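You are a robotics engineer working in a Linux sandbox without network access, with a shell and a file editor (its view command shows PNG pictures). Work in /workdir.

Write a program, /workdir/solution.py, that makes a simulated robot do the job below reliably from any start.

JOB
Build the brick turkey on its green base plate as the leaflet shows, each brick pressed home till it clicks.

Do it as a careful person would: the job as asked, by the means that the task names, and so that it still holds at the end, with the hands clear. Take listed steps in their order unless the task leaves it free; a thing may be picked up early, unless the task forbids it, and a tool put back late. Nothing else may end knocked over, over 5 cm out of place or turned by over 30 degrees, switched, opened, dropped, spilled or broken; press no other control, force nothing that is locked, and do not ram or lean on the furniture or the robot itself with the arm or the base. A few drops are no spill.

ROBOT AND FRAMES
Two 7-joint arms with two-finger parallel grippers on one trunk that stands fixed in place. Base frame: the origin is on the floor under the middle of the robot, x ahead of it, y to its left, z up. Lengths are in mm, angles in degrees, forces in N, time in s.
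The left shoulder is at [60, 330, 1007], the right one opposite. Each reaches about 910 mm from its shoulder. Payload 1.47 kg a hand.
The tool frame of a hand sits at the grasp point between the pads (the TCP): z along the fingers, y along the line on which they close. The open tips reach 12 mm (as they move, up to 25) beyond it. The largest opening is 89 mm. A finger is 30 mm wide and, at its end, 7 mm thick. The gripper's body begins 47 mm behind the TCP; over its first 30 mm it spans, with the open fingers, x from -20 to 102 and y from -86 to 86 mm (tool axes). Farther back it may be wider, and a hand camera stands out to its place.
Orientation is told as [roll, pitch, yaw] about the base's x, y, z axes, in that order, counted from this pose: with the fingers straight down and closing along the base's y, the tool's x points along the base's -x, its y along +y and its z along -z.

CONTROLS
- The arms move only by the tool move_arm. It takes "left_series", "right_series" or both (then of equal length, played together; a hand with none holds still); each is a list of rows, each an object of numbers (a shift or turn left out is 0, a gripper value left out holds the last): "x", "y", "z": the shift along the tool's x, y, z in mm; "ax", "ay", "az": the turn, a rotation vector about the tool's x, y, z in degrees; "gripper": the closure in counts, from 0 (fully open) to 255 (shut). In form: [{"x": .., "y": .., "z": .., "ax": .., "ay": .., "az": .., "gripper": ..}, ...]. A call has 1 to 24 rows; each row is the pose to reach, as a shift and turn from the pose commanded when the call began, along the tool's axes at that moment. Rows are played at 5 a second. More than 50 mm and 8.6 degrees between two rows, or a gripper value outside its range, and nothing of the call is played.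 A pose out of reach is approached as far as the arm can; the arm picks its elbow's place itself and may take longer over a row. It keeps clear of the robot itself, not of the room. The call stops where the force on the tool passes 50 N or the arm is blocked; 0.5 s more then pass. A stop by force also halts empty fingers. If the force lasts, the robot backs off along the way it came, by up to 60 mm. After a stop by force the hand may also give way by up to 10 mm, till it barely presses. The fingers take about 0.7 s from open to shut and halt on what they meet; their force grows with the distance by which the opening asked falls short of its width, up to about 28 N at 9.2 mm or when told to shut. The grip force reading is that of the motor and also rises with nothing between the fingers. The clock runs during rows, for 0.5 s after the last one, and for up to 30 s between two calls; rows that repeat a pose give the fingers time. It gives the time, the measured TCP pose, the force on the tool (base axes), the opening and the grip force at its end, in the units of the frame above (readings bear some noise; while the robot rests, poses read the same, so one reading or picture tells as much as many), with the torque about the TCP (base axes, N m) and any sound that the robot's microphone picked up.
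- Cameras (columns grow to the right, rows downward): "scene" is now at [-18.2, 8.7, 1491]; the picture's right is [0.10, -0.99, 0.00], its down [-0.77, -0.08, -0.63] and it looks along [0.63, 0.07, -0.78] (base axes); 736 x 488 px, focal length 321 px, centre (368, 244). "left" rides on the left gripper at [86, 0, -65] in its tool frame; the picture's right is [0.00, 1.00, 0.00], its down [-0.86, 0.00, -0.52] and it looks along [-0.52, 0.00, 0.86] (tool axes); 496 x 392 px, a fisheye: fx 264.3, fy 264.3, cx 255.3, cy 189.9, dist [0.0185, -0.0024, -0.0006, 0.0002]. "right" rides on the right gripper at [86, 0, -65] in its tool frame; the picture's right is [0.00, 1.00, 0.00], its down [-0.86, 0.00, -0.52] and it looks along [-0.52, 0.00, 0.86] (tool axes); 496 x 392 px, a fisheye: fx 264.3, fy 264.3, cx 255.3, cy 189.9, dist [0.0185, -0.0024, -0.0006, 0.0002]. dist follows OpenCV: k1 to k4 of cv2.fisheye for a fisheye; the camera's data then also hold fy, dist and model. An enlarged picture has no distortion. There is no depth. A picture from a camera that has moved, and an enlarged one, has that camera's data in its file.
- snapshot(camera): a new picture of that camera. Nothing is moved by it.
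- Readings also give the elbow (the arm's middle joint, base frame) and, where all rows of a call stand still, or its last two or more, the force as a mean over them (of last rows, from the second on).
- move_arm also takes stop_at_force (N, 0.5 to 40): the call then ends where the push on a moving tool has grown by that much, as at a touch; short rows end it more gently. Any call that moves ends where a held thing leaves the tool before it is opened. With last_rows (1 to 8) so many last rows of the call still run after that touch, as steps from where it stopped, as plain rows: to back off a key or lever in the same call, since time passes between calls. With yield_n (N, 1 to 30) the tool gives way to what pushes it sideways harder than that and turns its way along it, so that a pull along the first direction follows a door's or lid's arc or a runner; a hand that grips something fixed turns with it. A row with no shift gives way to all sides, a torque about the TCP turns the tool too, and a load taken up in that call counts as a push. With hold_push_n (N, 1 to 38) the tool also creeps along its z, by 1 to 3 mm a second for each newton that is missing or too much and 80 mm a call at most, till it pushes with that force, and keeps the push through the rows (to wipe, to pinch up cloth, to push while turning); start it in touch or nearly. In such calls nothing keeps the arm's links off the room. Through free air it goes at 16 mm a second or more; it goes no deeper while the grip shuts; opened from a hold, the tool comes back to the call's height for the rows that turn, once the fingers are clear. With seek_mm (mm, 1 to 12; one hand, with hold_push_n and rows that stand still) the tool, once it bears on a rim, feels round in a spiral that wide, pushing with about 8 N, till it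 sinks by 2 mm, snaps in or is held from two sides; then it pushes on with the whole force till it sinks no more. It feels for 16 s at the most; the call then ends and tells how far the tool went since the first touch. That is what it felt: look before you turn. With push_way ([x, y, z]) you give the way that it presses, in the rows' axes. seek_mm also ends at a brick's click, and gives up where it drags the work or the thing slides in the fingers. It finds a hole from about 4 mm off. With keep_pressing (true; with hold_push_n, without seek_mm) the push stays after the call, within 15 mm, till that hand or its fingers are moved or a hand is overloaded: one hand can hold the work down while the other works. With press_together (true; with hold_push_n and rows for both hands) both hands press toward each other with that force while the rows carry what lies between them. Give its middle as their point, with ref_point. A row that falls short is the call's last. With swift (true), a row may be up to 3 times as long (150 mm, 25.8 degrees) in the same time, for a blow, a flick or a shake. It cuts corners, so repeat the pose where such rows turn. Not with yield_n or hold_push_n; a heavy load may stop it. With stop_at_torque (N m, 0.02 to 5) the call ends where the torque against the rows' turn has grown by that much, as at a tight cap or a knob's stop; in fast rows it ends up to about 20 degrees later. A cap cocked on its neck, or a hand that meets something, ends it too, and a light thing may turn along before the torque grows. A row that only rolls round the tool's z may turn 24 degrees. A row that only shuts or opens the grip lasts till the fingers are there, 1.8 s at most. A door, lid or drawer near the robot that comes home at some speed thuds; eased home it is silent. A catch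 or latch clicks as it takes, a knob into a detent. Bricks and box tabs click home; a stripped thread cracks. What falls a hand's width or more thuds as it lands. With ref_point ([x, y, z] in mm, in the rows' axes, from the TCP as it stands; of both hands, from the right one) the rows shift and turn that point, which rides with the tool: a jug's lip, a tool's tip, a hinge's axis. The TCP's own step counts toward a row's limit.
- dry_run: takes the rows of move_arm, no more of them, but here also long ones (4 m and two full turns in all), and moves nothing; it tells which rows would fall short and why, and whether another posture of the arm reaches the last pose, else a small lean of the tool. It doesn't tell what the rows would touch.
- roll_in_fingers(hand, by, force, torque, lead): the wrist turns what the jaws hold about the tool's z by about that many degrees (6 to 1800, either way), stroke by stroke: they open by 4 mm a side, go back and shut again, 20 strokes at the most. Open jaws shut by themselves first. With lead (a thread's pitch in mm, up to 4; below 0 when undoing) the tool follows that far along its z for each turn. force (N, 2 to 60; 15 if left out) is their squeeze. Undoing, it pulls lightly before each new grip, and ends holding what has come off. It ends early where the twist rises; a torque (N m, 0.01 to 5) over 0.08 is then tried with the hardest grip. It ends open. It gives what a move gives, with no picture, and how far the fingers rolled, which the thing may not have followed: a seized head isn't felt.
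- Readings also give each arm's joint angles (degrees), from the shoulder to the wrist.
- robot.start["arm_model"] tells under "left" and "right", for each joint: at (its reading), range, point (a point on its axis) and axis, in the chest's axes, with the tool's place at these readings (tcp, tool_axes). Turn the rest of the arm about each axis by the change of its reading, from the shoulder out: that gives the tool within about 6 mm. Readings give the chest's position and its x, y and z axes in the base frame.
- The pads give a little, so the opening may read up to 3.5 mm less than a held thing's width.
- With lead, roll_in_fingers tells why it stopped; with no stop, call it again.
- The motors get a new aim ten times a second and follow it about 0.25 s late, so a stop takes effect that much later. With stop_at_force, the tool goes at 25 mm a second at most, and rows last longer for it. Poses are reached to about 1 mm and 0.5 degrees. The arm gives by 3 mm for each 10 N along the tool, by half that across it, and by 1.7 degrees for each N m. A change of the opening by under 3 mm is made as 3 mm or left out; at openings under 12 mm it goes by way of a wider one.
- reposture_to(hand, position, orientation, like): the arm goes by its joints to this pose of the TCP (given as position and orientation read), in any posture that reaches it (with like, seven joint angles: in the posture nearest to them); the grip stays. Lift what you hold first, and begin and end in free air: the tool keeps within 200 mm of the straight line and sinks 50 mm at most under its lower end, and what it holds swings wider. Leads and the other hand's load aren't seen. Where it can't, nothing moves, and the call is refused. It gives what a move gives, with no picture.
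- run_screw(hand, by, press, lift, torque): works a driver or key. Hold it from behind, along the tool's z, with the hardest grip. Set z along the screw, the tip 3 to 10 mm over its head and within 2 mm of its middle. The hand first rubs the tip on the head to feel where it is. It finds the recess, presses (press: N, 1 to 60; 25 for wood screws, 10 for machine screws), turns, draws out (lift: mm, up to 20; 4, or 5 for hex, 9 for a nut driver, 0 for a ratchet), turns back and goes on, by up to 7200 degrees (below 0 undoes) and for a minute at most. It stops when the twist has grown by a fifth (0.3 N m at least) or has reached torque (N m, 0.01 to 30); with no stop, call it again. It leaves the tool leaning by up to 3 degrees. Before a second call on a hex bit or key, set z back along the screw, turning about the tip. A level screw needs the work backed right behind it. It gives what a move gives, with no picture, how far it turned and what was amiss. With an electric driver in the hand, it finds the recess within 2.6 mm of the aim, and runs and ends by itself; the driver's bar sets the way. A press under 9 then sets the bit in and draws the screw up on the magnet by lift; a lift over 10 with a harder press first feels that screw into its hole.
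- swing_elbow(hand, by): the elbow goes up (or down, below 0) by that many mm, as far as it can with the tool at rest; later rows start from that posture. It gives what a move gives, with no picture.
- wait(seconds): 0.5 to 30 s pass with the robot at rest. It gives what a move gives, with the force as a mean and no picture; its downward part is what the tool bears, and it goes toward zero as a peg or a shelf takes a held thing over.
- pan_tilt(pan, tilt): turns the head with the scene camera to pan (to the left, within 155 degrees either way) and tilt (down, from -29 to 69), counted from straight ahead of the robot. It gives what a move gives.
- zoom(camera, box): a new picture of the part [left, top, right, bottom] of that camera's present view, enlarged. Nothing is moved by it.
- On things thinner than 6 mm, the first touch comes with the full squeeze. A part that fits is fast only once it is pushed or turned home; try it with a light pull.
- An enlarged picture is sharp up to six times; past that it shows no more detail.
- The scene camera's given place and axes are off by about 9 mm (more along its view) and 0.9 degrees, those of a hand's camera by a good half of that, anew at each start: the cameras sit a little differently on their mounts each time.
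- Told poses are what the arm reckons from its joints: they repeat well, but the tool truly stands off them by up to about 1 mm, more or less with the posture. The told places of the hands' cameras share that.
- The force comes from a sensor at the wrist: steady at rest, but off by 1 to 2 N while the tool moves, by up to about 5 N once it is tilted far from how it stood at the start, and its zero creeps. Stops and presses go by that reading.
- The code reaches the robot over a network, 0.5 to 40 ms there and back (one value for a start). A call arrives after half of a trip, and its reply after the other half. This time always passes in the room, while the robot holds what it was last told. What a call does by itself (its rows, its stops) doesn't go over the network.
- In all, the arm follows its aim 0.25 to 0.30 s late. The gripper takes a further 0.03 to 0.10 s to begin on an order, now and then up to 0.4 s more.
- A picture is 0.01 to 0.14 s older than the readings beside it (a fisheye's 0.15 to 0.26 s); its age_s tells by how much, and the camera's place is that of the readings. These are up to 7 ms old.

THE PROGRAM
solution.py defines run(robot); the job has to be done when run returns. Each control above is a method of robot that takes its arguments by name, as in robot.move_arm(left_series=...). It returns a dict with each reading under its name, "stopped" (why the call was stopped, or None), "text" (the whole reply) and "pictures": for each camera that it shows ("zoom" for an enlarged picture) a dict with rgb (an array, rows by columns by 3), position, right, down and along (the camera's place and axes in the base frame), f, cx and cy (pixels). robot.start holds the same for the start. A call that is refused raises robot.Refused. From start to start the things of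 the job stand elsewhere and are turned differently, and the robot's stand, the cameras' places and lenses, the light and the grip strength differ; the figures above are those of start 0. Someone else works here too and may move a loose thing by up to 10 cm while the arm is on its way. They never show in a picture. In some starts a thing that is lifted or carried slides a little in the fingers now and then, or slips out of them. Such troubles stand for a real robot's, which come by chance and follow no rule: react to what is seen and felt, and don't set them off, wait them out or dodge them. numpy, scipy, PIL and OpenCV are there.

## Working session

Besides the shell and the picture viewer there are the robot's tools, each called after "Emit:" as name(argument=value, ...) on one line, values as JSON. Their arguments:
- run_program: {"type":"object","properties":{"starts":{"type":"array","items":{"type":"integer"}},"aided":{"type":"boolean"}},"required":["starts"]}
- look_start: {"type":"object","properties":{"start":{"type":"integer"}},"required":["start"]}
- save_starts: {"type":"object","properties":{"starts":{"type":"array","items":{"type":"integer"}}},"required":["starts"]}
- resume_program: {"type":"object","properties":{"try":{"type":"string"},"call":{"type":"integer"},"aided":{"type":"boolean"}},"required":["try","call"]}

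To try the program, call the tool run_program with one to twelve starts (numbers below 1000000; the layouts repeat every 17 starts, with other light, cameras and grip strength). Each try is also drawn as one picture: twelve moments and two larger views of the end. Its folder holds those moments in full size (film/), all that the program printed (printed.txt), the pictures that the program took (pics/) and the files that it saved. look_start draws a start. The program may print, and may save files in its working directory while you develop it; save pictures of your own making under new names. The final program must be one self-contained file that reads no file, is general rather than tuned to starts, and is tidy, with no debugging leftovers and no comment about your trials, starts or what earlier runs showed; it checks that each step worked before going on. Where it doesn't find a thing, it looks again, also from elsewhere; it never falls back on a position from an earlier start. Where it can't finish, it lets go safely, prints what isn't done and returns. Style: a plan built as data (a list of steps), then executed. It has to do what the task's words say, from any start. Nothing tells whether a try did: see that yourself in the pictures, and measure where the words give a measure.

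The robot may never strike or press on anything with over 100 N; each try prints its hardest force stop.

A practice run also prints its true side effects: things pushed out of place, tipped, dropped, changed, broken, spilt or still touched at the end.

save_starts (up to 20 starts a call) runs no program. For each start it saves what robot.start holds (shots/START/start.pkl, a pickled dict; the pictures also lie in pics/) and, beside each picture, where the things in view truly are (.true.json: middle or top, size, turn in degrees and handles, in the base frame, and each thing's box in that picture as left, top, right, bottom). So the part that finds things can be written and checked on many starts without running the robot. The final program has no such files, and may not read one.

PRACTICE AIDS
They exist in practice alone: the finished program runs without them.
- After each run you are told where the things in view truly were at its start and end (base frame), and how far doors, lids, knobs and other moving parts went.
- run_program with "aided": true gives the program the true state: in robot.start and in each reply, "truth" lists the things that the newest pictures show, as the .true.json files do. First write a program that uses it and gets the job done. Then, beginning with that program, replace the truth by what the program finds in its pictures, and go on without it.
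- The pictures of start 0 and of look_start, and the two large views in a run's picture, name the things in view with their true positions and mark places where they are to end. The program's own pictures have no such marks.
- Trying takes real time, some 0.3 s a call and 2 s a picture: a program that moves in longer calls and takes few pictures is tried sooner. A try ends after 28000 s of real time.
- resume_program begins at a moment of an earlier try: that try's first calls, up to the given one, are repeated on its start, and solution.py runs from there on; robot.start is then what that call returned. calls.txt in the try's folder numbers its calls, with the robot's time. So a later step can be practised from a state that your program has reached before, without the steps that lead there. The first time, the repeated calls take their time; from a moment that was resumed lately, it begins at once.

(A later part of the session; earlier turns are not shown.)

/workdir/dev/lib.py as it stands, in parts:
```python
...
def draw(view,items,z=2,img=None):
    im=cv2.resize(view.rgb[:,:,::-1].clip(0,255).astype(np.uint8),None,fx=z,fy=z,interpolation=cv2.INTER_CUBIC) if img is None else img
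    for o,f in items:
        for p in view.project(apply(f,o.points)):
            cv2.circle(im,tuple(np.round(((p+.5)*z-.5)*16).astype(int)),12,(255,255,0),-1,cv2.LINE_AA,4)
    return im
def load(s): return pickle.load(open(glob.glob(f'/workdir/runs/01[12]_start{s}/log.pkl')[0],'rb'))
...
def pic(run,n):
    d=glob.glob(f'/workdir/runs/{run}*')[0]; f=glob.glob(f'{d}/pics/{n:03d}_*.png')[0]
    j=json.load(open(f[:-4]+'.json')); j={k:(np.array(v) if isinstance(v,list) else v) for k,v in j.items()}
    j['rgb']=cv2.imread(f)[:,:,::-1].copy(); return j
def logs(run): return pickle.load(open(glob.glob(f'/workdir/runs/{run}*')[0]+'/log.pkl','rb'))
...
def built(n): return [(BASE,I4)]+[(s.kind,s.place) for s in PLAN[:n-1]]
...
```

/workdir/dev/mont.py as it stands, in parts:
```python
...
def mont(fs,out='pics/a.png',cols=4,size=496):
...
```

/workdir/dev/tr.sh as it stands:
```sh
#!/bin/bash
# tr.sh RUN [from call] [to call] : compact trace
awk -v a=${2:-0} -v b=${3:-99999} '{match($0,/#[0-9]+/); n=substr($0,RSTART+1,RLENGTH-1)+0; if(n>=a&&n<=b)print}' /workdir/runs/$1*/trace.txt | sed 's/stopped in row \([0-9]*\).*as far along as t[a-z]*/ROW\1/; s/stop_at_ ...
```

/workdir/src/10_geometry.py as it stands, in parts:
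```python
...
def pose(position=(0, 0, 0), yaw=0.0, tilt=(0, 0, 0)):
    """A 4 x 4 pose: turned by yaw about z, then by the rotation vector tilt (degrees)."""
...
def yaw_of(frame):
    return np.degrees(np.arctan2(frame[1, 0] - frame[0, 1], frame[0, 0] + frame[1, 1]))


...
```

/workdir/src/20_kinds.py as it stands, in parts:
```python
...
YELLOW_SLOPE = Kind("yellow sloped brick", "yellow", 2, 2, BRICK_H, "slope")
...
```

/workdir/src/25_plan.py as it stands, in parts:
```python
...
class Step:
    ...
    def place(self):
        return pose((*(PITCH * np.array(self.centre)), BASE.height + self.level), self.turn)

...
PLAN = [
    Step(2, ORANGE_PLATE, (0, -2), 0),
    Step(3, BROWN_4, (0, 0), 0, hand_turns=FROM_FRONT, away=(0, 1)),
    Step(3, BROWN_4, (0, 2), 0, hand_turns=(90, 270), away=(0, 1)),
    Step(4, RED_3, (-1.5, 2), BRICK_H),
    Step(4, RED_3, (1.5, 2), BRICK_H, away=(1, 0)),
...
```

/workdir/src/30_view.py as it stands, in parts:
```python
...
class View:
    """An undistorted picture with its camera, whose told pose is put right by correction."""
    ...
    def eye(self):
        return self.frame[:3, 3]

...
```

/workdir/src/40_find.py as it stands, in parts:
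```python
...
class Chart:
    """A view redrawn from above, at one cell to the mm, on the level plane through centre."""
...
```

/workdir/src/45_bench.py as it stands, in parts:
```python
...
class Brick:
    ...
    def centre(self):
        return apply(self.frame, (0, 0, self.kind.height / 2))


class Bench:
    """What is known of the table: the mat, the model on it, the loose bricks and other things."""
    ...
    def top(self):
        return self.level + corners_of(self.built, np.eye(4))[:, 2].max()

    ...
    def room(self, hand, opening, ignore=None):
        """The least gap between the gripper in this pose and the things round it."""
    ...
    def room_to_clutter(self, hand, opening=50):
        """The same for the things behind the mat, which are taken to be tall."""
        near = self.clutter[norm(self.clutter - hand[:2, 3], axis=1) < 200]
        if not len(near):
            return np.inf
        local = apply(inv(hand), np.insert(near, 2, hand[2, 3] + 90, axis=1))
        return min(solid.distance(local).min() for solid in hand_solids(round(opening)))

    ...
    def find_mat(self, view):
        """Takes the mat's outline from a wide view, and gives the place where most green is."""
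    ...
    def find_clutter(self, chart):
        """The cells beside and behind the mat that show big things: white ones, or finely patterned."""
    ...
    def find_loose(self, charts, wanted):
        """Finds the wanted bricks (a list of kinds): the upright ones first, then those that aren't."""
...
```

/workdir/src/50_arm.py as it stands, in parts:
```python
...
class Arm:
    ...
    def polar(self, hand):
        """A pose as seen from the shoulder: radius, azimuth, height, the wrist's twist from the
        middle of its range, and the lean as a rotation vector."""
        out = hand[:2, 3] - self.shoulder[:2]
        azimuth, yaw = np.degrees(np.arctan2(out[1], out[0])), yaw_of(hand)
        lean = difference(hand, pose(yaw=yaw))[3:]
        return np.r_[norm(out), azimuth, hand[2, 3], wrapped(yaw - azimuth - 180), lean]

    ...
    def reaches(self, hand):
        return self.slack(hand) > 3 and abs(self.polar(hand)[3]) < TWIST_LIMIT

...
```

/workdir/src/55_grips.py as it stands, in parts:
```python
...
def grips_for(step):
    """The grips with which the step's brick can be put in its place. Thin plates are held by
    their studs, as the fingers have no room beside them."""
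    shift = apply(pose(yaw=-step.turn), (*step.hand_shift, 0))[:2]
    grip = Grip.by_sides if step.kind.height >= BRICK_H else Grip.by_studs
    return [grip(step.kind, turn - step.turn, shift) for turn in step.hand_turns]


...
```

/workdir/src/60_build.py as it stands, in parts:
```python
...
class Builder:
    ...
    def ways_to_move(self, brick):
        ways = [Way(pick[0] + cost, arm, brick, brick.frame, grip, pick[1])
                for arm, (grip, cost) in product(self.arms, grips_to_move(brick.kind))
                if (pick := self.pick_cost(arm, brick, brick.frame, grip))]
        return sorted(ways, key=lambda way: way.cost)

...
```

View /workdir/runs/019_start6/film.png

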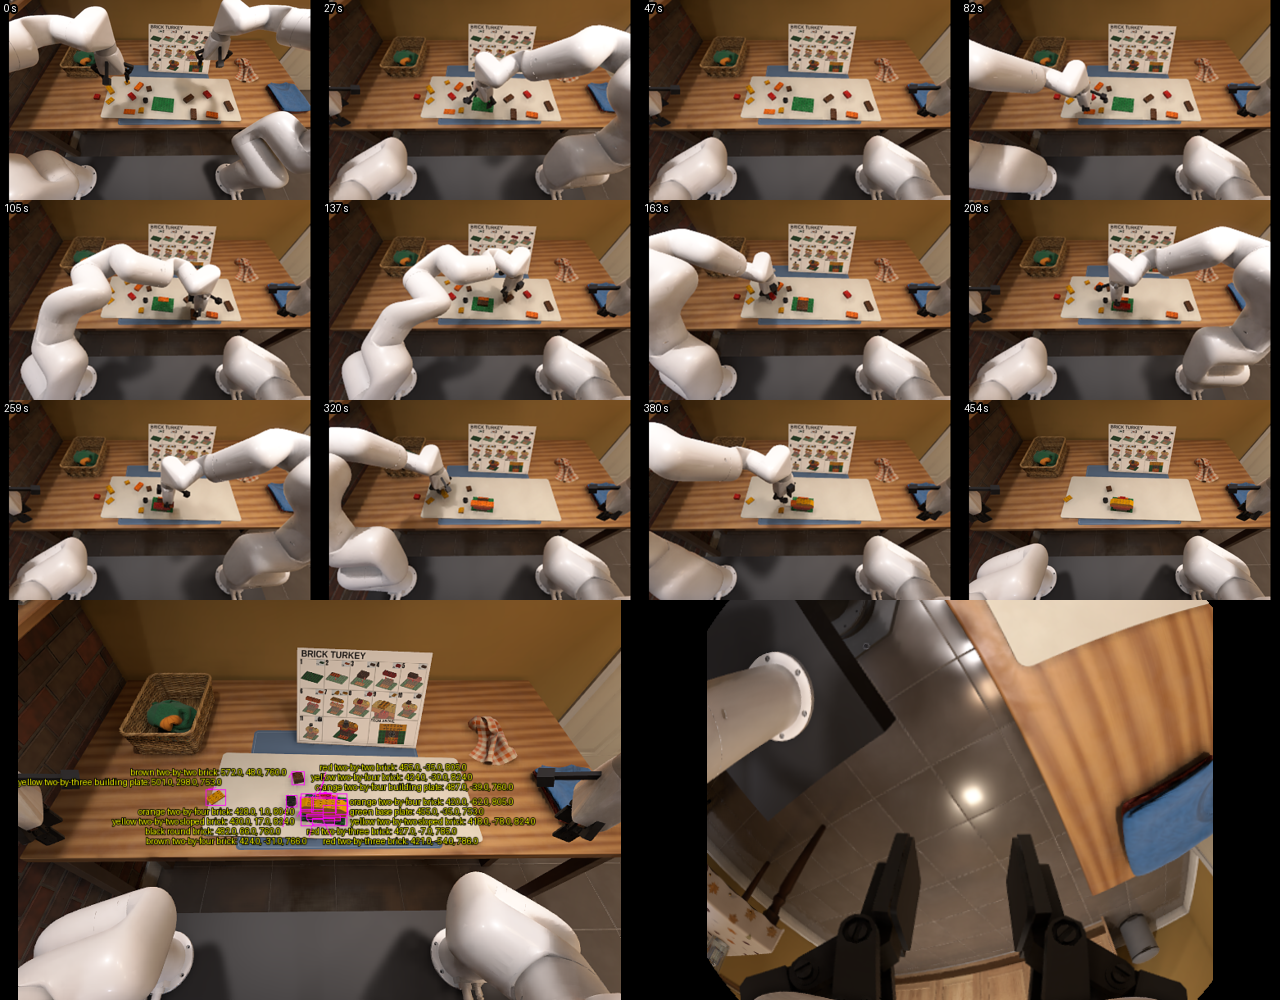

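```bash
cd /workdir; dev/tr.sh 019_start10 40 100 | cut -c1-170; echo; dev/tr.sh 019_start6 295 310 | cut -c1-170; ls runs/019_start6/pics | tail -12
```

```text
[64 #40] spot green base plate 1 ('0.85 0.95', [0.4, 1.5, 0.6, -0.1, -0.3, -0.0], '[557.5 -24.2 745.8] yaw 90.1 tilt [-0.1 -0.5]')
[67 #41] move l 12 [548.8, 17.1, 853.4] [0.1, -0.2, -122.6] F [0.3, -0.3, -0.1] w 88.7 0.0 
[68 #43] spot green base plate 1 ('0.79 0.82', [-1.4, 0.2, -0.0, 0.2, 0.4, -0.0], '[556.1 -24. 745.8] yaw 90.1 tilt [ 0.2 -0.1]')
[68 #43] touch
[70 #44] move l 4 [556.8, -24.8, 811.0] [0.1, 0.2, -125.7] F [-0.1, -0.5, -0.2] w 0.0 23.0 
[72 #45] move l 19 {'stop': 3} [558.1, -24.9, 783.5] [0.0, 0.2, -125.6] F [0.0, -0.3, 0.3] w 0.0 22.8 stopped in row 11 
[74 #46] move l 2 [558.1, -24.7, 833.2] [0.1, 0.2, -125.6] F [0.2, 0.1, -0.4] w 0.0 23.0 
[74 #46] calibrated left [ 1.62 1.49 -2.55 -0.15 -0.2 0.29] [556.4 -25.1 748.7] yaw 89.8 tilt [-0. -0.]
[78 #47] move l 20 [459.3, 225.2, 831.3] [-0.6, -0.5, 89.4] F [0.1, -0.3, -0.1] w 36.9 0.0 
[79 #48] move l 1 [459.5, 225.3, 825.8] [-0.5, -0.5, 89.5] F [-0.2, -0.2, -0.1] w 36.9 0.1 
[80 #50] spot orange 2x4 plate 1 ('0.88 0.96', [1.2, 1.8, 0.1, -0.4, 0.4, -0.4], '[460.6 227.4 748.6] yaw 89.1 tilt [-0. -0.2]')
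[81 #51] move l 1 [460.6, 226.9, 806.3] [-0.1, 0.0, 89.0] F [0.1, -0.4, 0.2] w 36.9 0.1 
[82 #52] move l 6 {'stop': 5.0} [460.7, 227.3, 781.7] [-0.1, 0.0, 89.0] F [-0.1, -0.1, 0.3] w 36.9 0.0 
[84 #53] move l 1 [461.2, 227.4, 783.3] [-0.1, 0.0, 89.0] F [-0.1, 0.1, 4.2] w 0.0 22.4 
[84 #54] move l 1 [460.9, 227.4, 783.3] [0.0, 0.0, 89.0] F [-0.2, -0.2, 1.0] w 36.9 0.6 
[84 #54] SETBACK in pick the fingers didn't close on the orange 2x4 plate
[84 #54] empty
[86 #55] move l 2 [460.3, 227.1, 830.3] [-0.1, 0.0, 89.0] F [-0.2, -0.3, -0.1] w 36.9 0.0 
[86 #55] survey
[88 #56] move l 11 [259.6, 499.6, 999.6] [0.1, 0.0, 119.8] F [0.4, 0.4, 0.0] w 36.9 0.0 
[88 #58] spot green base plate 1 ('0.92 0.96', [-1.5, -8.5, -0.4, -0.1, 0.1, 89.8], '[555.5 -26.5 748.3] yaw 89.8 tilt [-0.1 0.1]')
[88 #61] base [555.5 -26.5 748.3] yaw 89.8 tilt [-0.1 0.1] level 748.75
[88 #61] loose orange 2x4 brick [549.4 191.6 749. ] yaw 161.4 tilt [-0.2 -0.3]
[88 #61] loose brown 2x4 brick [ 555.9 -137.6 749.1] yaw 121.3 tilt [-0.5 0.1]
[88 #61] loose brown 2x4 brick [ 427.1 -194.5 749.1] yaw 117.1 tilt [-0.5 -0.4]
[88 #61] loose orange 2x4 plate [441.8 225. 749.2] yaw 89.2 tilt [ 0.4 -0.7]
[88 #61] loose yellow 2x4 brick [681.8 309.2 749. ] yaw 80.0 tilt [ 0.2 -0.4]
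[88 #61] loose orange 2x4 brick [ 616.9 -273.5 748.9] yaw 139.3 tilt [-0.3 0.1]
[88 #61] loose red 2x3 brick [ 481.2 -275.4 749. ] yaw 119.4 tilt [-0.4 -0.3]
[88 #61] loose brown 2x4 brick [ 501.7 -498.1 743. ] yaw 151.5 tilt [ 0. -0.4]
[88 #61] loose red 2x3 brick [618.7 264.5 750. ] yaw 118.8 tilt [-1.6 -2. ]
[88 #61] loose red 2x2 brick [621. 338.8 749.1] yaw 12.4 tilt [-0.4 -0.9]
[88 #61] loose yellow 2x3 plate [639.3 427.9 743.4] yaw 23.1 tilt [1.9 0.4]
[88 #61] loose brown 2x2 brick [609.1 92.6 749.7] yaw 2.8 tilt [ 2.5 -0.9]
[88 #61] loose yellow sloped brick [399. 200.4 749.9] yaw -113.8 tilt [ -2.3 -21. ]
[88 #61] loose yellow sloped brick [623.5 195.4 749.2] yaw 176.4 tilt [-0. 1.6]
[88 #61] loose black round brick [498.8 82.1 749.1] yaw 25.7 tilt [ 0.1 -1.4]
[88 #61] do step 2 (orange 2x4 plate)
[88 #61] relocate step 2 (orange 2x4 plate)
[88 #61] pick
[88 #61] way right orange 2x4 plate [441.8 225. 749.2] yaw 89.2 tilt [ 0.4 -0.7] cost 223 opening 69.2
[102 #62] move r 20 [550.7, -68.7, 873.6] [0.4, -0.3, -34.7] F [0.0, -0.4, 0.1] w 69.1 0.0 
[104 #63] move r 10 [441.7, 224.7, 822.4] [0.5, -0.6, -0.9] F [0.2, -0.1, 0.1] w 69.1 0.1 
[105 #65] spot orange 2x4 plate 1 ('0.88 0.94', [1.4, 0.7, -1.6, -0.3, 0.1, -0.2], '[443.3 225.7 747.6] yaw 89.0 tilt [ 0.1 -0.6]')
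[106 #66] move r 1 [443.2, 224.7, 801.1] [0.0, 0.0, -1.3] F [0.0, 0.0, -0.3] w 69.1 0.0 
[108 #67] move r 5 {'stop': 5.0} [442.3, 226.0, 777.0] [0.0, 0.0, -1.3] F [-0.1, 0.1, 0.0] w 69.1 0.1 
[109 #68] move r 1 [442.7, 226.2, 777.4] [0.1, 0.0, -1.3] F [-0.3, -0.7, 2.8] w 57.4 27.7 
[109 #68] held [ -0.2 -0.6 -28.7] yaw 90.2 tilt [-0.1 -0. ] [37.5, 57.7, 29.9, 67.3, -28.5, 61.9, -109.8]
[109 #68] set_down
[111 #69] move r 7 [464.6, 147.7, 796.9] [0.1, -0.1, -1.3] F [-0.1, 0.0, -0.1] w 57.4 27.3 
[114 #70] move r 9 {'stop': 3} [465.5, 148.4, 777.5] [0.1, 0.0, -0.9] F [-0.2, 0.2, 0.4] w 57.4 27.8 stopped in row 9 ( 
[115 #71] move r 1 [465.5, 148.4, 777.5] [0.1, 0.0, -0.9] F [0.0, 0.1, 0.1] w 67.6 0.0 
[116 #72] move r 2 [466.0, 148.5, 823.3] [0.1, 0.0, -0.9] F [-0.1, 0.1, -0.3] w 67.6 0.1 
[116 #72] pick
[116 #72] way right orange 2x4 plate [465.3 147.8 748.8] yaw 89.3 tilt [-0. -0.] cost 110 opening 37.2
[120 #73] move r 16 [465.4, 147.4, 826.1] [-0.2, 0.0, -90.7] F [0.0, 0.1, -0.1] w 37.5 0.1 
[121 #75] spot orange 2x4 plate 1 ('0.91 0.95', [0.3, 0.4, -0.9, -0.2, -0.3, 0.1], '[465.5 148.2 747.9] yaw 89.4 tilt [-0.2 -0.3]')
[122 #76] move r 1 [466.1, 148.6, 806.3] [-0.2, 0.0, -90.6] F [0.0, 0.0, -0.1] w 37.5 0.1 
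[124 #77] move r 6 {'stop': 5.0} [465.4, 149.1, 780.4] [0.2, -0.1, -90.6] F [0.0, 0.1, 0.1] w 37.5 0.1 
[124 #78] move r 1 [465.4, 149.0, 780.3] [0.2, -0.1, -90.6] F [0.2, 0.1, 0.1] w 25.7 28.0 
[124 #78] held [ 0.3 0. -31.6] yaw 180.0 tilt [-0.2 0.1] [37.6, 44.2, 15.8, 86.4, -14.4, 51.4, -31.2]
[124 #78] attach step 2 (orange 2x4 plate)
[126 #79] move r 10 [557.6, 29.8, 831.1] [0.3, -0.1, -90.2] F [0.1, 0.0, 0.0] w 0.0 22.9 stopped in row 7 (right hand): the held thing left the tool; the commanded pose i
[126 #79] SETBACK in attach stopped in row 7 (right hand): the held thing left the tool; the commanded pose is now the measured one
[126 #79] empty
[127 #80] move r 1 [557.5, 30.0, 831.1] [0.3, -0.1, -90.2] F [0.0, 0.1, 0.1] w 0.0 22.3 
[127 #80] survey
[132 #81] move r 20 [283.3, -497.1, 991.4] [0.2, 0.2, -118.7] F [0.0, -0.1, -0.1] w 0.0 22.2 
[132 #82] move r 1 [260.2, -500.3, 1000.3] [0.0, 0.0, -119.9] F [0.0, 0.2, -0.2] w 0.0 22.4 
[132 #84] spot green base plate 1 ('0.92 0.98', [-0.6, 6.8, -1.6, -0.3, -0.1, 89.9], '[556.4 -26.2 747.1] yaw 89.9 tilt [-0.1 -0.2]')
[132 #87] base [556.4 -26.2 747.1] yaw 89.9 tilt [-0.1 -0.2] level 748.75
[132 #87] loose orange 2x4 brick [549.5 191.6 748.9] yaw 161.4 tilt [-0.1 -0.3]
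[132 #87] loose brown 2x4 brick [ 555.8 -137.6 749.1] yaw 121.2 tilt [-0.6 0.1]
[132 #87] loose brown 2x4 brick [ 427.1 -194.4 749.2] yaw 117.0 tilt [-0.6 -0.4]
[132 #87] loose yellow 2x4 brick [681.8 309.1 749.1] yaw 80.1 tilt [ 0.2 -0.6]
[132 #87] loose orange 2x4 brick [ 616.9 -273.6 749. ] yaw 139.2 tilt [-0.4 -0. ]
[132 #87] loose red 2x3 brick [ 481.2 -275.5 749. ] yaw 119.4 tilt [-0.4 -0.3]
[132 #87] loose brown 2x4 brick [ 501.8 -498.2 742.9] yaw 151.5 tilt [-0.2 -0.3]
[132 #87] loose red 2x3 brick [618.8 264.5 750. ] yaw 118.9 tilt [-1.5 -2.1]
[132 #87] loose orange 2x4 plate [537.8 93.4 748.9] yaw 68.2 tilt [ 0. -0.4]
[132 #87] loose yellow sloped brick [399. 200.3 749.8] yaw -113.8 tilt [ -2.7 -21.1]
[132 #87] loose red 2x2 brick [621. 338.7 749.1] yaw 12.4 tilt [-0.4 -0.8]
[132 #87] loose brown 2x2 brick [609. 92.7 749.9] yaw 3.0 tilt [ 2.6 -1.3]
[132 #87] loose yellow 2x3 plate [639.3 427.9 743.5] yaw 23.1 tilt [1.9 0.3]
[132 #87] loose yellow sloped brick [624. 195.5 749. ] yaw 176.3 tilt [-0.2 0.7]
[132 #87] loose black round brick [498.7 82. 749.1] yaw 26.0 tilt [ 0.1 -1.1]
[132 #87] do step 2 (orange 2x4 plate)
[132 #87] relocate step 2 (orange 2x4 plate)
[132 #87] pick
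[132 #87] way right orange 2x4 plate [537.8 93.4 748.9] yaw 68.2 tilt [ 0. -0.4] cost 216 opening 69.2
[146 #88] move r 20 [566.2, -27.9, 845.9] [-0.1, -0.6, -34.7] F [-0.1, -0.5, -0.2] w 69.1 0.1 
[147 #89] move r 5 [537.0, 93.6, 823.8] [0.3, -0.4, -21.7] F [0.1, 0.0, 0.1] w 69.1 0.1 
[148 #91] spot orange 2x4 plate 1 ('0.79 0.81', [1.4, 0.1, -0.9, -0.0, -0.0, -0.0], '[539.2 93.5 748.1] yaw 68.1 tilt [-0. -0.5]')
[150 #92] move r 1 [538.5, 93.8, 803.9] [0.1, 0.1, -21.7] F [-0.1, 0.2, -0.2] w 69.1 0.1 
[152 #93] move r 6 {'stop': 5.0} [538.4, 93.7, 777.8] [0.1, 0.1, -21.7] F [-0.1, 0.2, 0.0] w 69.1 0.0 
[153 #94] move r 1 [539.6, 93.9, 782.9] [0.3, -0.2, -22.0] F [-0.9, -1.8, 7.1] w 0.0 21.6 
[155 #95] move r 1 [539.5, 94.3, 782.3] [0.4, -0.3, -22.0] F [-0.1, -0.1, 0.0] w 69.1 0.1 
[155 #95] SETBACK in pick the fingers didn't close on the orange 2x4 plate
[155 #95] empty
[156 #96] move r 2 [539.0, 94.2, 830.3] [0.4, -0.3, -22.0] F [-0.3, 0.0, -0.1] w 69.1 0.1 
[161 #97] move r 20 [329.9, -483.7, 978.8] [0.2, 0.0, -107.4] F [-0.3, 0.2, 0.1] w 69.1 0.1 
[162 #98] move r 3 [259.1, -499.1, 999.9] [-0.1, -0.2, -120.0] F [0.0, 0.0, -0.2] w 69.1 0.0 

[441 #295] move l 13 [479.3, 286.1, 826.1] [0.3, 0.7, 139.3] F [1.2, 0.4, -0.5] w 36.7 0.1 
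[442 #297] spot yellow 2x3 plate 1 ('0.89 0.95', [1.5, 0.5, -0.1, 1.2, 0.2, 0.2], '[486.2 282.2 748.4] yaw 139.5 tilt [ 0.7 -0.2]')
[443 #298] move l 1 [481.8, 285.8, 805.0] [0.2, 0.0, 139.8] F [0.6, 0.0, -0.5] w 36.7 0.0 
[444 #299] move l 5 {'stop': 5.0} [481.7, 286.8, 780.5] [0.2, 0.0, 139.8] F [1.1, 0.5, -0.8] w 36.4 0.1 
[445 #300] move l 2 [481.3, 285.8, 780.8] [0.2, 0.0, 139.8] F [0.8, 0.1, -0.3] w 36.4 0.1 
[446 #301] move l 1 [481.4, 285.8, 782.8] [0.0, -0.1, 139.8] F [-1.2, 0.4, 6.6] w 0.0 17.1 
[447 #302] move l 1 [481.4, 286.3, 782.4] [0.0, -0.1, 139.8] F [0.8, -0.2, -0.3] w 36.7 0.1 
[447 #302] SETBACK in pick the fingers didn't close on the yellow 2x3 plate
[447 #302] empty
[448 #303] move l 2 [481.0, 286.0, 830.5] [-0.1, 0.0, 139.8] F [0.5, 0.1, 0.4] w 36.7 0.1 
[448 #303] survey
[451 #304] move l 10 [259.2, 500.2, 1000.3] [0.0, 0.1, 120.0] F [0.7, 0.1, -0.2] w 36.7 0.2 
[451 #306] spot green base plate 13 None
[451 #306] SETBACK in survey the base plate isn't in view
[451 #306] empty
[451 #306] survey
[451 #308] spot green base plate 13 None
[451 #308] SETBACK in survey the base plate isn't in view
[451 #308] empty
315_zoom.json
315_zoom.png
336_zoom.json
336_zoom.png
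345_zoom.json
345_zoom.png
346_zoom.json
346_zoom.png
347_zoom.json
347_zoom.png
348_zoom.json
348_zoom.png
```

```bash
cd /workdir; cat > dev/t_a.py <<'E'
from lib import *
import time
ims=[]
for run,nb in (('019_start6',13),('019_start5',11),('019_start7',6)):
    fs=sorted(glob.glob(f'/workdir/runs/{run}/pics/*_zoom.png'))[-2:]
    ns=[int(os.path.basename(f)[:3]) for f in fs]
    L=logs(run); b=Bench(); b.built=built(nb); b.level=L[-1]['base'][2,3]
    near=b.find_mat(View(pic(run,ns[0])))
    print(run,ns,near,L[-1]['base'][:3,3],yaw_of(L[-1]['base']))
    v=View(pic(run,ns[1]))
    ims.append(draw(v,[]))
mont(ims,'/workdir/pics/a.png',cols=3,size=500)
E
cd dev; python3 t_a.py; cat mont.py
```

```text
019_start6 [347, 348] [449.         -91.         748.30157474] [456.21788138 -34.91664281 748.30157474] 83.16132301355916
019_start5 [293, 294] [430.         -61.         747.23161862] [513.61041574 -46.40888686 747.23161862] 4.569585850988976
019_start7 [172, 174] [479.          -9.         748.74737665] [562.62348891  -6.29245085 748.74737665] 25.894204102357868
import sys,cv2,numpy as np,glob
def mont(fs,out='pics/a.png',cols=4,size=496):
    ims=[]
    for f in fs:
        i=cv2.imread(f) if isinstance(f,str) else f
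        s=size/max(i.shape[:2]); i=cv2.resize(i,None,fx=s,fy=s,interpolation=cv2.INTER_AREA if s<1 else cv2.INTER_CUBIC)
        c=np.zeros((size,size,3),np.uint8); c[:i.shape[0],:i.shape[1]]=i[:size,:size]
        if isinstance(f,str): cv2.putText(c,f.split('/')[-1][:-4],(4,16),0,0.55,(255,255,0),1)
        ims.append(c)
    while len(ims)%cols and len(ims)>cols: ims.append(np.zeros_like(ims[0]))
    cv2.imwrite(out,np.vstack([np.hstack(ims[i:i+cols]) for i in range(0,len(ims),cols)]))
if __name__=='__main__':
    run=sys.argv[1]; d=glob.glob(f'runs/{int(run):03d}_*')[0]
    fs=[glob.glob(f'{d}/pics/{int(n):03d}_*.png')[0] for n in sys.argv[2:]]
    mont(fs)
```

View /workdir/pics/a.png

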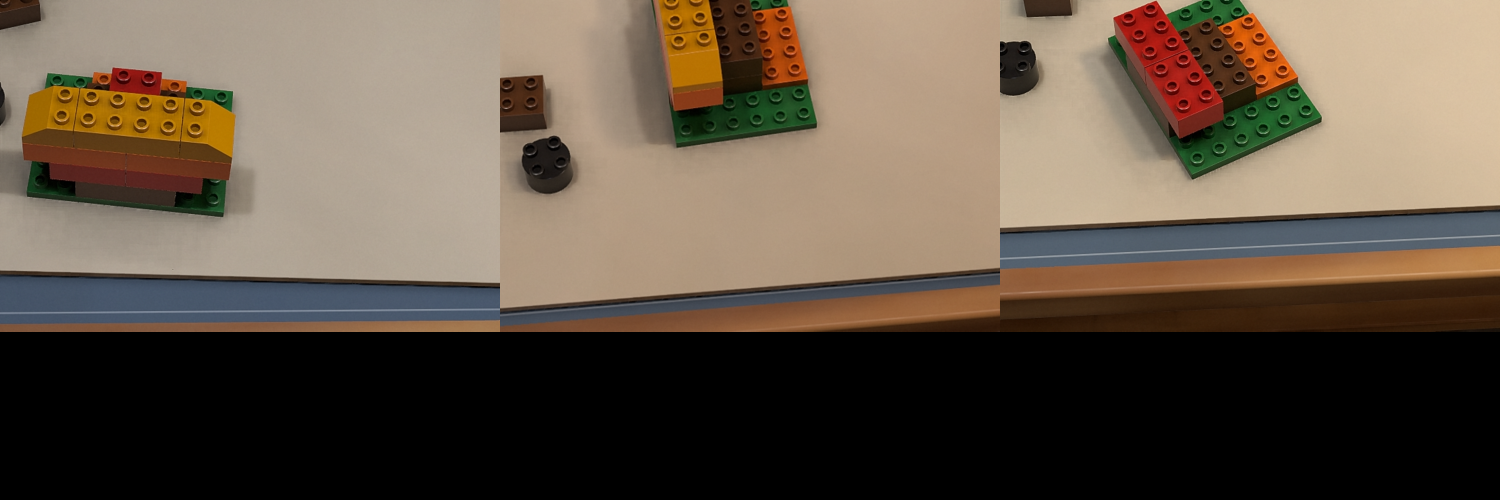

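```bash
cd /workdir; grep -n -E "loose|  base" runs/019_start5/trace.txt | sed 's/  */ /g' | cut -c1-120 | tail -17; dev/tr.sh 019_start5 248 251 | cut -c1-150; python3 - <<'E'
import json
for t in json.load(open('/workdir/shots/5/pics/000_scene.true.json')) if 0 else []: pass
import glob; print(glob.glob('/workdir/shots/5/*/*')[:9])
E
```

```text
10:[19 #13] base [507.9 -49. 748.4] yaw 8.5 tilt [-0.4 -0.1] level 748.4000610960928
35:[50 #36] base [516.5 -41.2 748.2] yaw 8.4 tilt [ 0. -0.] level 748.25
36:[50 #36] loose brown 2x4 brick [ 361. -194.8 748.8] yaw 30.0 tilt [-0.1 -0.8]
37:[50 #36] loose brown 2x4 brick [ 419.2 -422. 748.6] yaw 158.9 tilt [ 0. -0.6]
38:[50 #36] loose orange 2x4 brick [ 376.6 -284.5 748.6] yaw 74.8 tilt [ 0.1 -0.7]
39:[50 #36] loose yellow 2x4 brick [391.3 350. 748.6] yaw 89.9 tilt [ 0.4 -0.4]
40:[50 #36] loose orange 2x4 brick [456. 208. 748.5] yaw 88.7 tilt [ 0.1 -0.7]
41:[50 #36] loose brown 2x4 brick [ 482.8 -149.3 748.6] yaw 110.3 tilt [-0.5 0. ]
42:[50 #36] loose red 2x3 brick [359.7 163.4 749.7] yaw 102.7 tilt [ 2.9 -0.5]
43:[50 #36] loose red 2x3 brick [ 500.3 -271.2 748.8] yaw 66.7 tilt [-1. -0.8]
44:[50 #36] loose yellow 2x3 plate [517.4 447.7 742.6] yaw 35.0 tilt [0.9 0.1]
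45:[50 #36] loose brown 2x2 brick [483.7 98.7 748.8] yaw 90.4 tilt [ 0.7 -1.2]
46:[50 #36] loose orange 2x4 plate [623.3 267.1 749.1] yaw 41.9 tilt [-1.2 -1.7]
47:[50 #36] loose red 2x2 brick [529.6 352.7 748.5] yaw 10.1 tilt [ 0.1 -1. ]
48:[50 #36] loose yellow sloped brick [346. 13.8 748.6] yaw 124.7 tilt [-0.3 -1. ]
49:[50 #36] loose yellow sloped brick [624.7 161.5 748.6] yaw -80.4 tilt [ 0.4 -1.1]
50:[50 #36] loose black round brick [432.8 81.2 748.5] yaw 16.3 tilt [ 0. -0.9]
[361 #248] move l 18 {'stop': 28.0} [459.6, -18.7, 840.5] [0.4, 0.8, -175.7] F [-0.1, 0.1, 0.7] w 31.6 26.9 stopped in row 17 {'heard': 'click'}
[361 #248] PRESSED step 7 (yellow sloped brick) grip click True [-0.25 -0.04 -3.57 -0.46 -0.63 -0.06]
[362 #249] move l 1 [459.7, -18.7, 840.8] [0.1, 0.7, -175.7] F [0.3, 0.0, -0.2] w 39.6 0.0 
[362 #249] drive_home step 7 (yellow sloped brick)
[363 #250] move l 1 [459.8, -18.9, 881.0] [0.1, 0.6, -175.6] F [0.3, -0.4, 0.0] w 39.6 0.0 
[363 #250] home True
[363 #250] attached [22.3, 17.5, 20.5, 110.8, -8.1, 52.6, 51.2]
[363 #250] do step 7 (yellow sloped brick)
[363 #250] relocate step 7 (yellow sloped brick)
[363 #250] SETBACK in do no yellow sloped brick can be taken
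[363 #250] empty
[364 #251] move l 1 [460.3, -19.4, 883.1] [0.1, 0.6, -175.7] F [0.4, -0.4, 0.3] w 39.6 0.0 
[364 #251] survey
['/workdir/shots/5/pics/000_scene.png', '/workdir/shots/5/pics/000_left.json', '/workdir/shots/5/pics/000_left.png', '/workdir/shots/5/pics/000_scene.json', '/workdir/shots/5/pics/000_scene.true.json', '/workdir/shots/5/pics/000_right.true.json', '/workdir/shots/5/pics/000_right.png', '/workdir/shots/5/pics/000_left.true.json', '/workdir/shots/5/pics/000_right.json']
```

```bash
cd /workdir; cat >> dev/lib.py <<'E'
class Fake:
    Refused=RuntimeError
    def __init__(s,start): s.start=pickle.load(open(f'/workdir/shots/{start%17}/start.pkl','rb'))
def scene_pics(run):
    out=[]
    for f in sorted(glob.glob(glob.glob(f'/workdir/runs/{run}*')[0]+'/pics/*_zoom.json')):
        if json.load(open(f))['position'][2]>1400: out.append(int(os.path.basename(f)[:-10]))
    return out
E
cat > dev/t_b.py <<'E'
from lib import *
run='019_start5'; ns=scene_pics(run); print(ns)
B=Builder(Fake(5)); b=B.bench; L=logs(run); b.level=748.25; b.base=pose((516.5,-41.2,748.25),8.4)
b.find_mat(View(pic(run,ns[7]))); print(b.mat)
middle=np.r_[b.mat.mean(axis=0),b.level]
charts=[Chart(View(pic(run,n)),middle+[20,y,8],(260,260)) for n,y in zip(ns[8:11],(-360,0,360))]
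b.find_loose(charts,[s.kind for s in PLAN[10:]])
print([(x.kind.name,x.centre.round()) for x in b.loose], b.clutter.min(axis=0), b.clutter.max(axis=0))
b.base=L[-1]['base']; b.built=built(11); step=PLAN[10]
br=[x for x in b.loose if x.kind is YELLOW_SLOPE and x.centre[0]>500][0]
for arm in B.arms:
  for g in grips_for(step):
    goal=b.base@step.place@g.frame; h=br.frame@g.frame
    print(arm.side,arm.polar(goal).round(),arm.reaches(goal),arm.polar(h).round(),arm.reaches(h),b.room(h,43,br),b.room_to_clutter(h,43))
print(len(B.ways_to_move(br)))
E
cd dev; python3 t_b.py
```

```text
[12, 13, 14, 15, 16, 39, 40, 41, 42, 43, 44, 291, 292, 293, 294]
[[ 325.6314   358.9046 ]
 [ 335.2646  -435.8332 ]
 [ 655.01154 -431.95746]
 [ 645.37836  362.78033]]
[('yellow 2x3 plate', array([506., 438., 746.])), ('brown 2x2 brick', array([474.,  91., 759.])), ('red 2x2 brick', array([518., 344., 758.])), ('yellow sloped brick', array([337.,   6., 758.])), ('black round brick', array([423.,  73., 758.]))] [ 658.32147217 -218.52642822] [766.32147217 579.47357178]Traceback (most recent call last):
  File "/workdir/dev/t_b.py", line 10, in <module>
    br=[x for x in b.loose if x.kind is YELLOW_SLOPE and x.centre[0]>500][0]
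       ~~~~~~~~~~~~~~~~~~~~~~~~~~~~~~~~~~~~~~~~~~~~~~~~~~~~~~~~~~~~~~~~~~^^^
IndexError: list index out of range
```

```bash
cd /workdir/dev; sed -i 's/^br=.*/br=Brick(YELLOW_SLOPE,pose((615,153,748.3),-80.4)); b.loose=[br]/' t_b.py; cat >> t_b.py <<'E'
c=charts[1]; im=c.rgb.copy(); im[b.find_clutter(c)]*=[1,.4,1]; c=charts[2]; im2=c.rgb.copy(); im2[b.find_clutter(c)]*=[1,.4,1]
cv2.imwrite('/workdir/pics/a.png',np.hstack([im2[::-1,::-1,::-1],im[::-1,::-1,::-1]]))
E
python3 t_b.py | tail -5
```

```text
left [ 606.  -34.  843. -141.    0.    0.   -0.] True [583. -18. 780. 117.   0.   0.   0.] True 80.16630806954868 -3.958906963562413
left [606. -34. 843.  39.   0.   0.  -0.] True [583. -18. 780. -63.   0.   0.  -0.] True 30.294372103230074 -3.958906963562413
right [594.  32. 843. 152.   0.   0.  -0.] False [735.  41. 780.  59.   0.   0.   0.] False 80.16630806954868 -3.958906963562413
right [594.  32. 843. -28.   0.   0.  -0.] True [ 735.   41.  780. -121.    0.    0.   -0.] False 30.294372103230074 -3.958906963562413
0[ WARN:0@6.328] global loadsave.cpp:1063 imwrite_ Unsupported depth image for selected encoder is fallbacked to CV_8U.
```

View /workdir/pics/a.png

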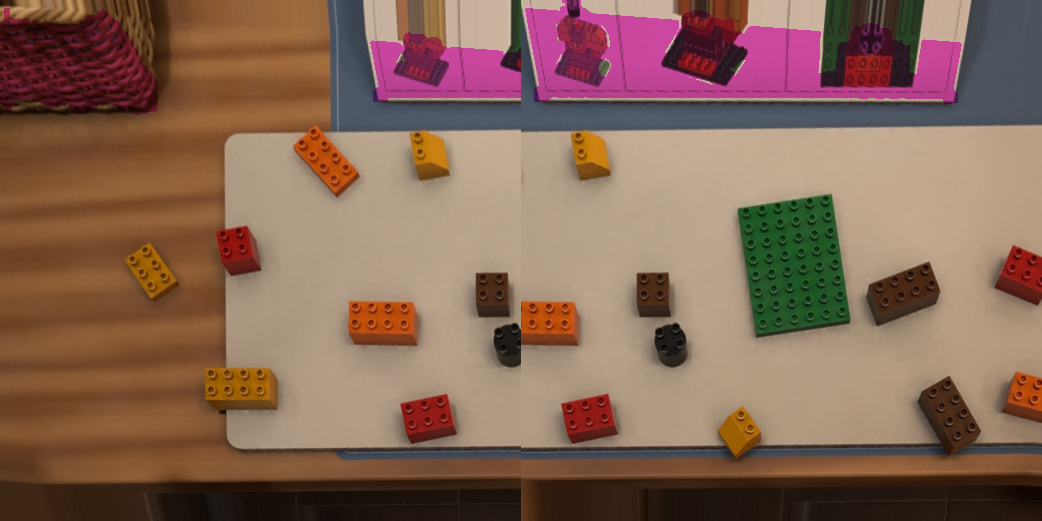

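```bash
cd /workdir; python3 - <<'E'
import json,numpy as np
for s in range(17):
    T=json.load(open(f'shots/{s}/pics/000_scene.true.json'))
    T=T if isinstance(T,list) else T.get('things',T)
    if s==5:
        for t in T:
            if 'brick' not in t['name'] and 'plate' not in t['name']: print({k:v for k,v in t.items() if k!='box'})
    l=[t for t in T if 'leaflet' in t['name']]
    br=[t for t in T if ('brick' in t['name'] or 'plate' in t['name']) and 'leaflet' not in t['name']]
    if l:
        l=l[0]; c=np.array(l['centre'])
        near=[(round(c[0]-t['centre'][0]),t['name'][:14]) for t in br if abs(t['centre'][1]-c[1])<260]
        print(s,c,l.get('yaw'),l.get('tilt'),sorted(near)[:2])
E
```

```text
(no output)
```

```bash
cd /workdir; python3 - <<'E'
import json,numpy as np
T=json.load(open(f'shots/5/pics/000_scene.true.json'))
print(type(T), len(T)); 
T=T if isinstance(T,list) else T['things']
print([t['name'] for t in T]); print(T[0])
E
ls runs/019_start5/film; ls pics | head -30
```

```text
<class 'dict'> 2
['green base plate', 'orange two-by-four building plate', 'brown two-by-four brick', 'brown two-by-four brick', 'red two-by-three brick', 'red two-by-three brick', 'brown two-by-four brick', 'orange two-by-four brick', 'orange two-by-four brick', 'yellow two-by-four brick', 'yellow two-by-two sloped brick', 'yellow two-by-two sloped brick', 'red two-by-two brick', 'yellow two-by-three building plate', 'brown two-by-two brick', 'black round brick']
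{'name': 'green base plate', 'centre': [516.0, -42.0, 753.0], 'size': [128.0, 96.0, 11.0], 'yaw': -172.0, 'tilt': 0, 'foot_top_z': [748.0, 759.0], 'box': [349, 206, 389, 246]}
00_0s.png
01_19s.png
02_43s.png
03_70s.png
04_95s.png
05_114s.png
06_144s.png
07_177s.png
08_220s.png
09_259s.png
10_320s.png
11_372s.png
a.png
b.png
```

```bash
cd /workdir/dev; cat > t_c.py <<'E'
from lib import *
ims=[]
for s in range(17):
    p=Fake(s).start['pictures']['scene']; ims.append(p['rgb'][:,:,::-1].copy())
from mont import mont
mont([i[20:300,130:620] for i in ims[:12]],'/workdir/pics/a.png',cols=4,size=400)
im=cv2.imread('/workdir/pics/a.png'); cv2.imwrite('/workdir/pics/a.png',np.vstack([im[i*400:i*400+230] for i in range(3)]))
E
python3 t_c.py
```

```text
(no output)
```

View /workdir/pics/a.png

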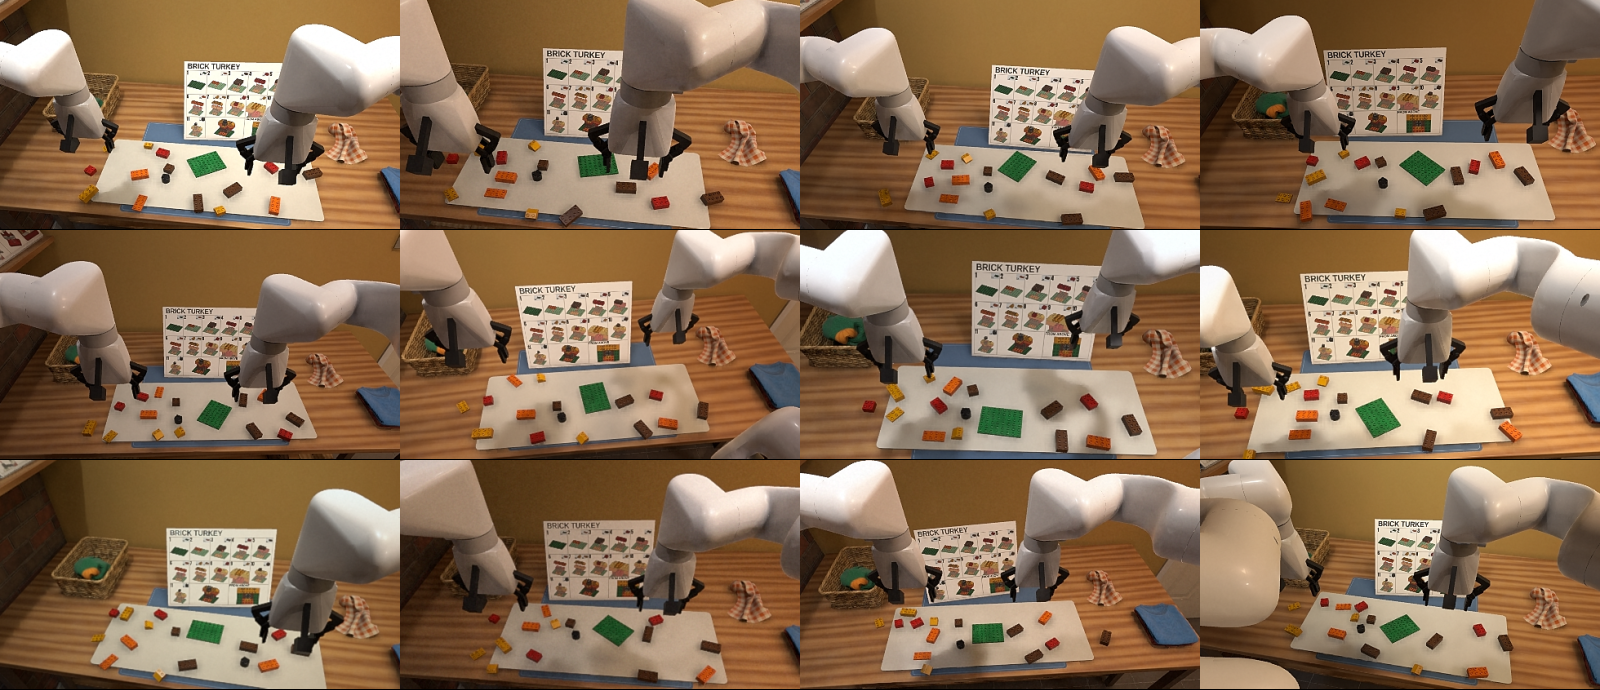

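```bash
cd /workdir/dev; cat > t_c.py <<'E'
from lib import *
for s in (5,8,3):
    p=Fake(s).start['pictures']['scene']; v=View(p)
    hsv=cv2.cvtColor(p['rgb'],cv2.COLOR_RGB2HSV)
    seed={5:(235,75),8:(240,100),3:(195,45)}[s]
    x0,y0=130,20; k=490/400
    approx={5:[(516,57),(632,51),(630,134),(526,137)],8:[(166,69),(277,69),(271,146),(169,142)],3:[(1323,48),(1447,47),(1443,134),(1332,136)]}[s]
    ox=(s%4)*400
    px=np.array([((x-ox)*k+x0,y*k+y0) for x,y in approx])
    rays=np.c_[(px-v.centre)/v.focal,np.ones(4)]@v.frame[:3,:3].T
    foot=[v.eye+r*(742-v.eye[2])/r[2] for r in rays[2:]]
    ax=(foot[0]-foot[1])/norm(foot[0]-foot[1])
    for r,f in zip(rays[:2],foot[::-1]):
        t=((f-v.eye)@ax)/(r@ax); top=v.eye+t*r; d=top-f
        print(s,f.round(),top.round(),'lean',np.degrees(np.arctan2(np.hypot(d[0],d[1]),d[2])).round())
    # width-based
    w=norm(foot[0]-foot[1])
    f=lambda z:norm((v.eye+rays[0]*(z-v.eye[2])/rays[0][2])-(v.eye+rays[1]*(z-v.eye[2])/rays[1][2]))-w
    z=min(range(750,1200),key=lambda z:abs(f(z))); top=v.eye+rays[0]*(z-v.eye[2])/rays[0][2]; print('  w',w,top.round(),np.degrees(np.arctan2(top[0]-foot[1][0],z-742)))
E
python3 t_c.py
```

```text
5 [691. 221. 742.] [867. 214. 981.] lean 36.0
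5 [ 673. -214.  742.] [ 867. -221.  985.] lean 39.0
  w 434.75559738422174 [864. 213. 983.] 35.667257648509576
8 [792. 258. 742.] [ 866.  267. 1014.] lean 15.0
8 [ 839. -153.  742.] [1037. -131.  962.] lean 42.0
  w 414.2332984528036 [924. 283. 983.] 28.70281229372584
3 [746. 292. 742.] [ 898.  305. 1007.] lean 30.0
3 [ 784. -136.  742.] [ 951. -121.  997.] lean 33.0
  w 429.47222782940486 [ 907.  308. 1002.] 31.7922668550785
```

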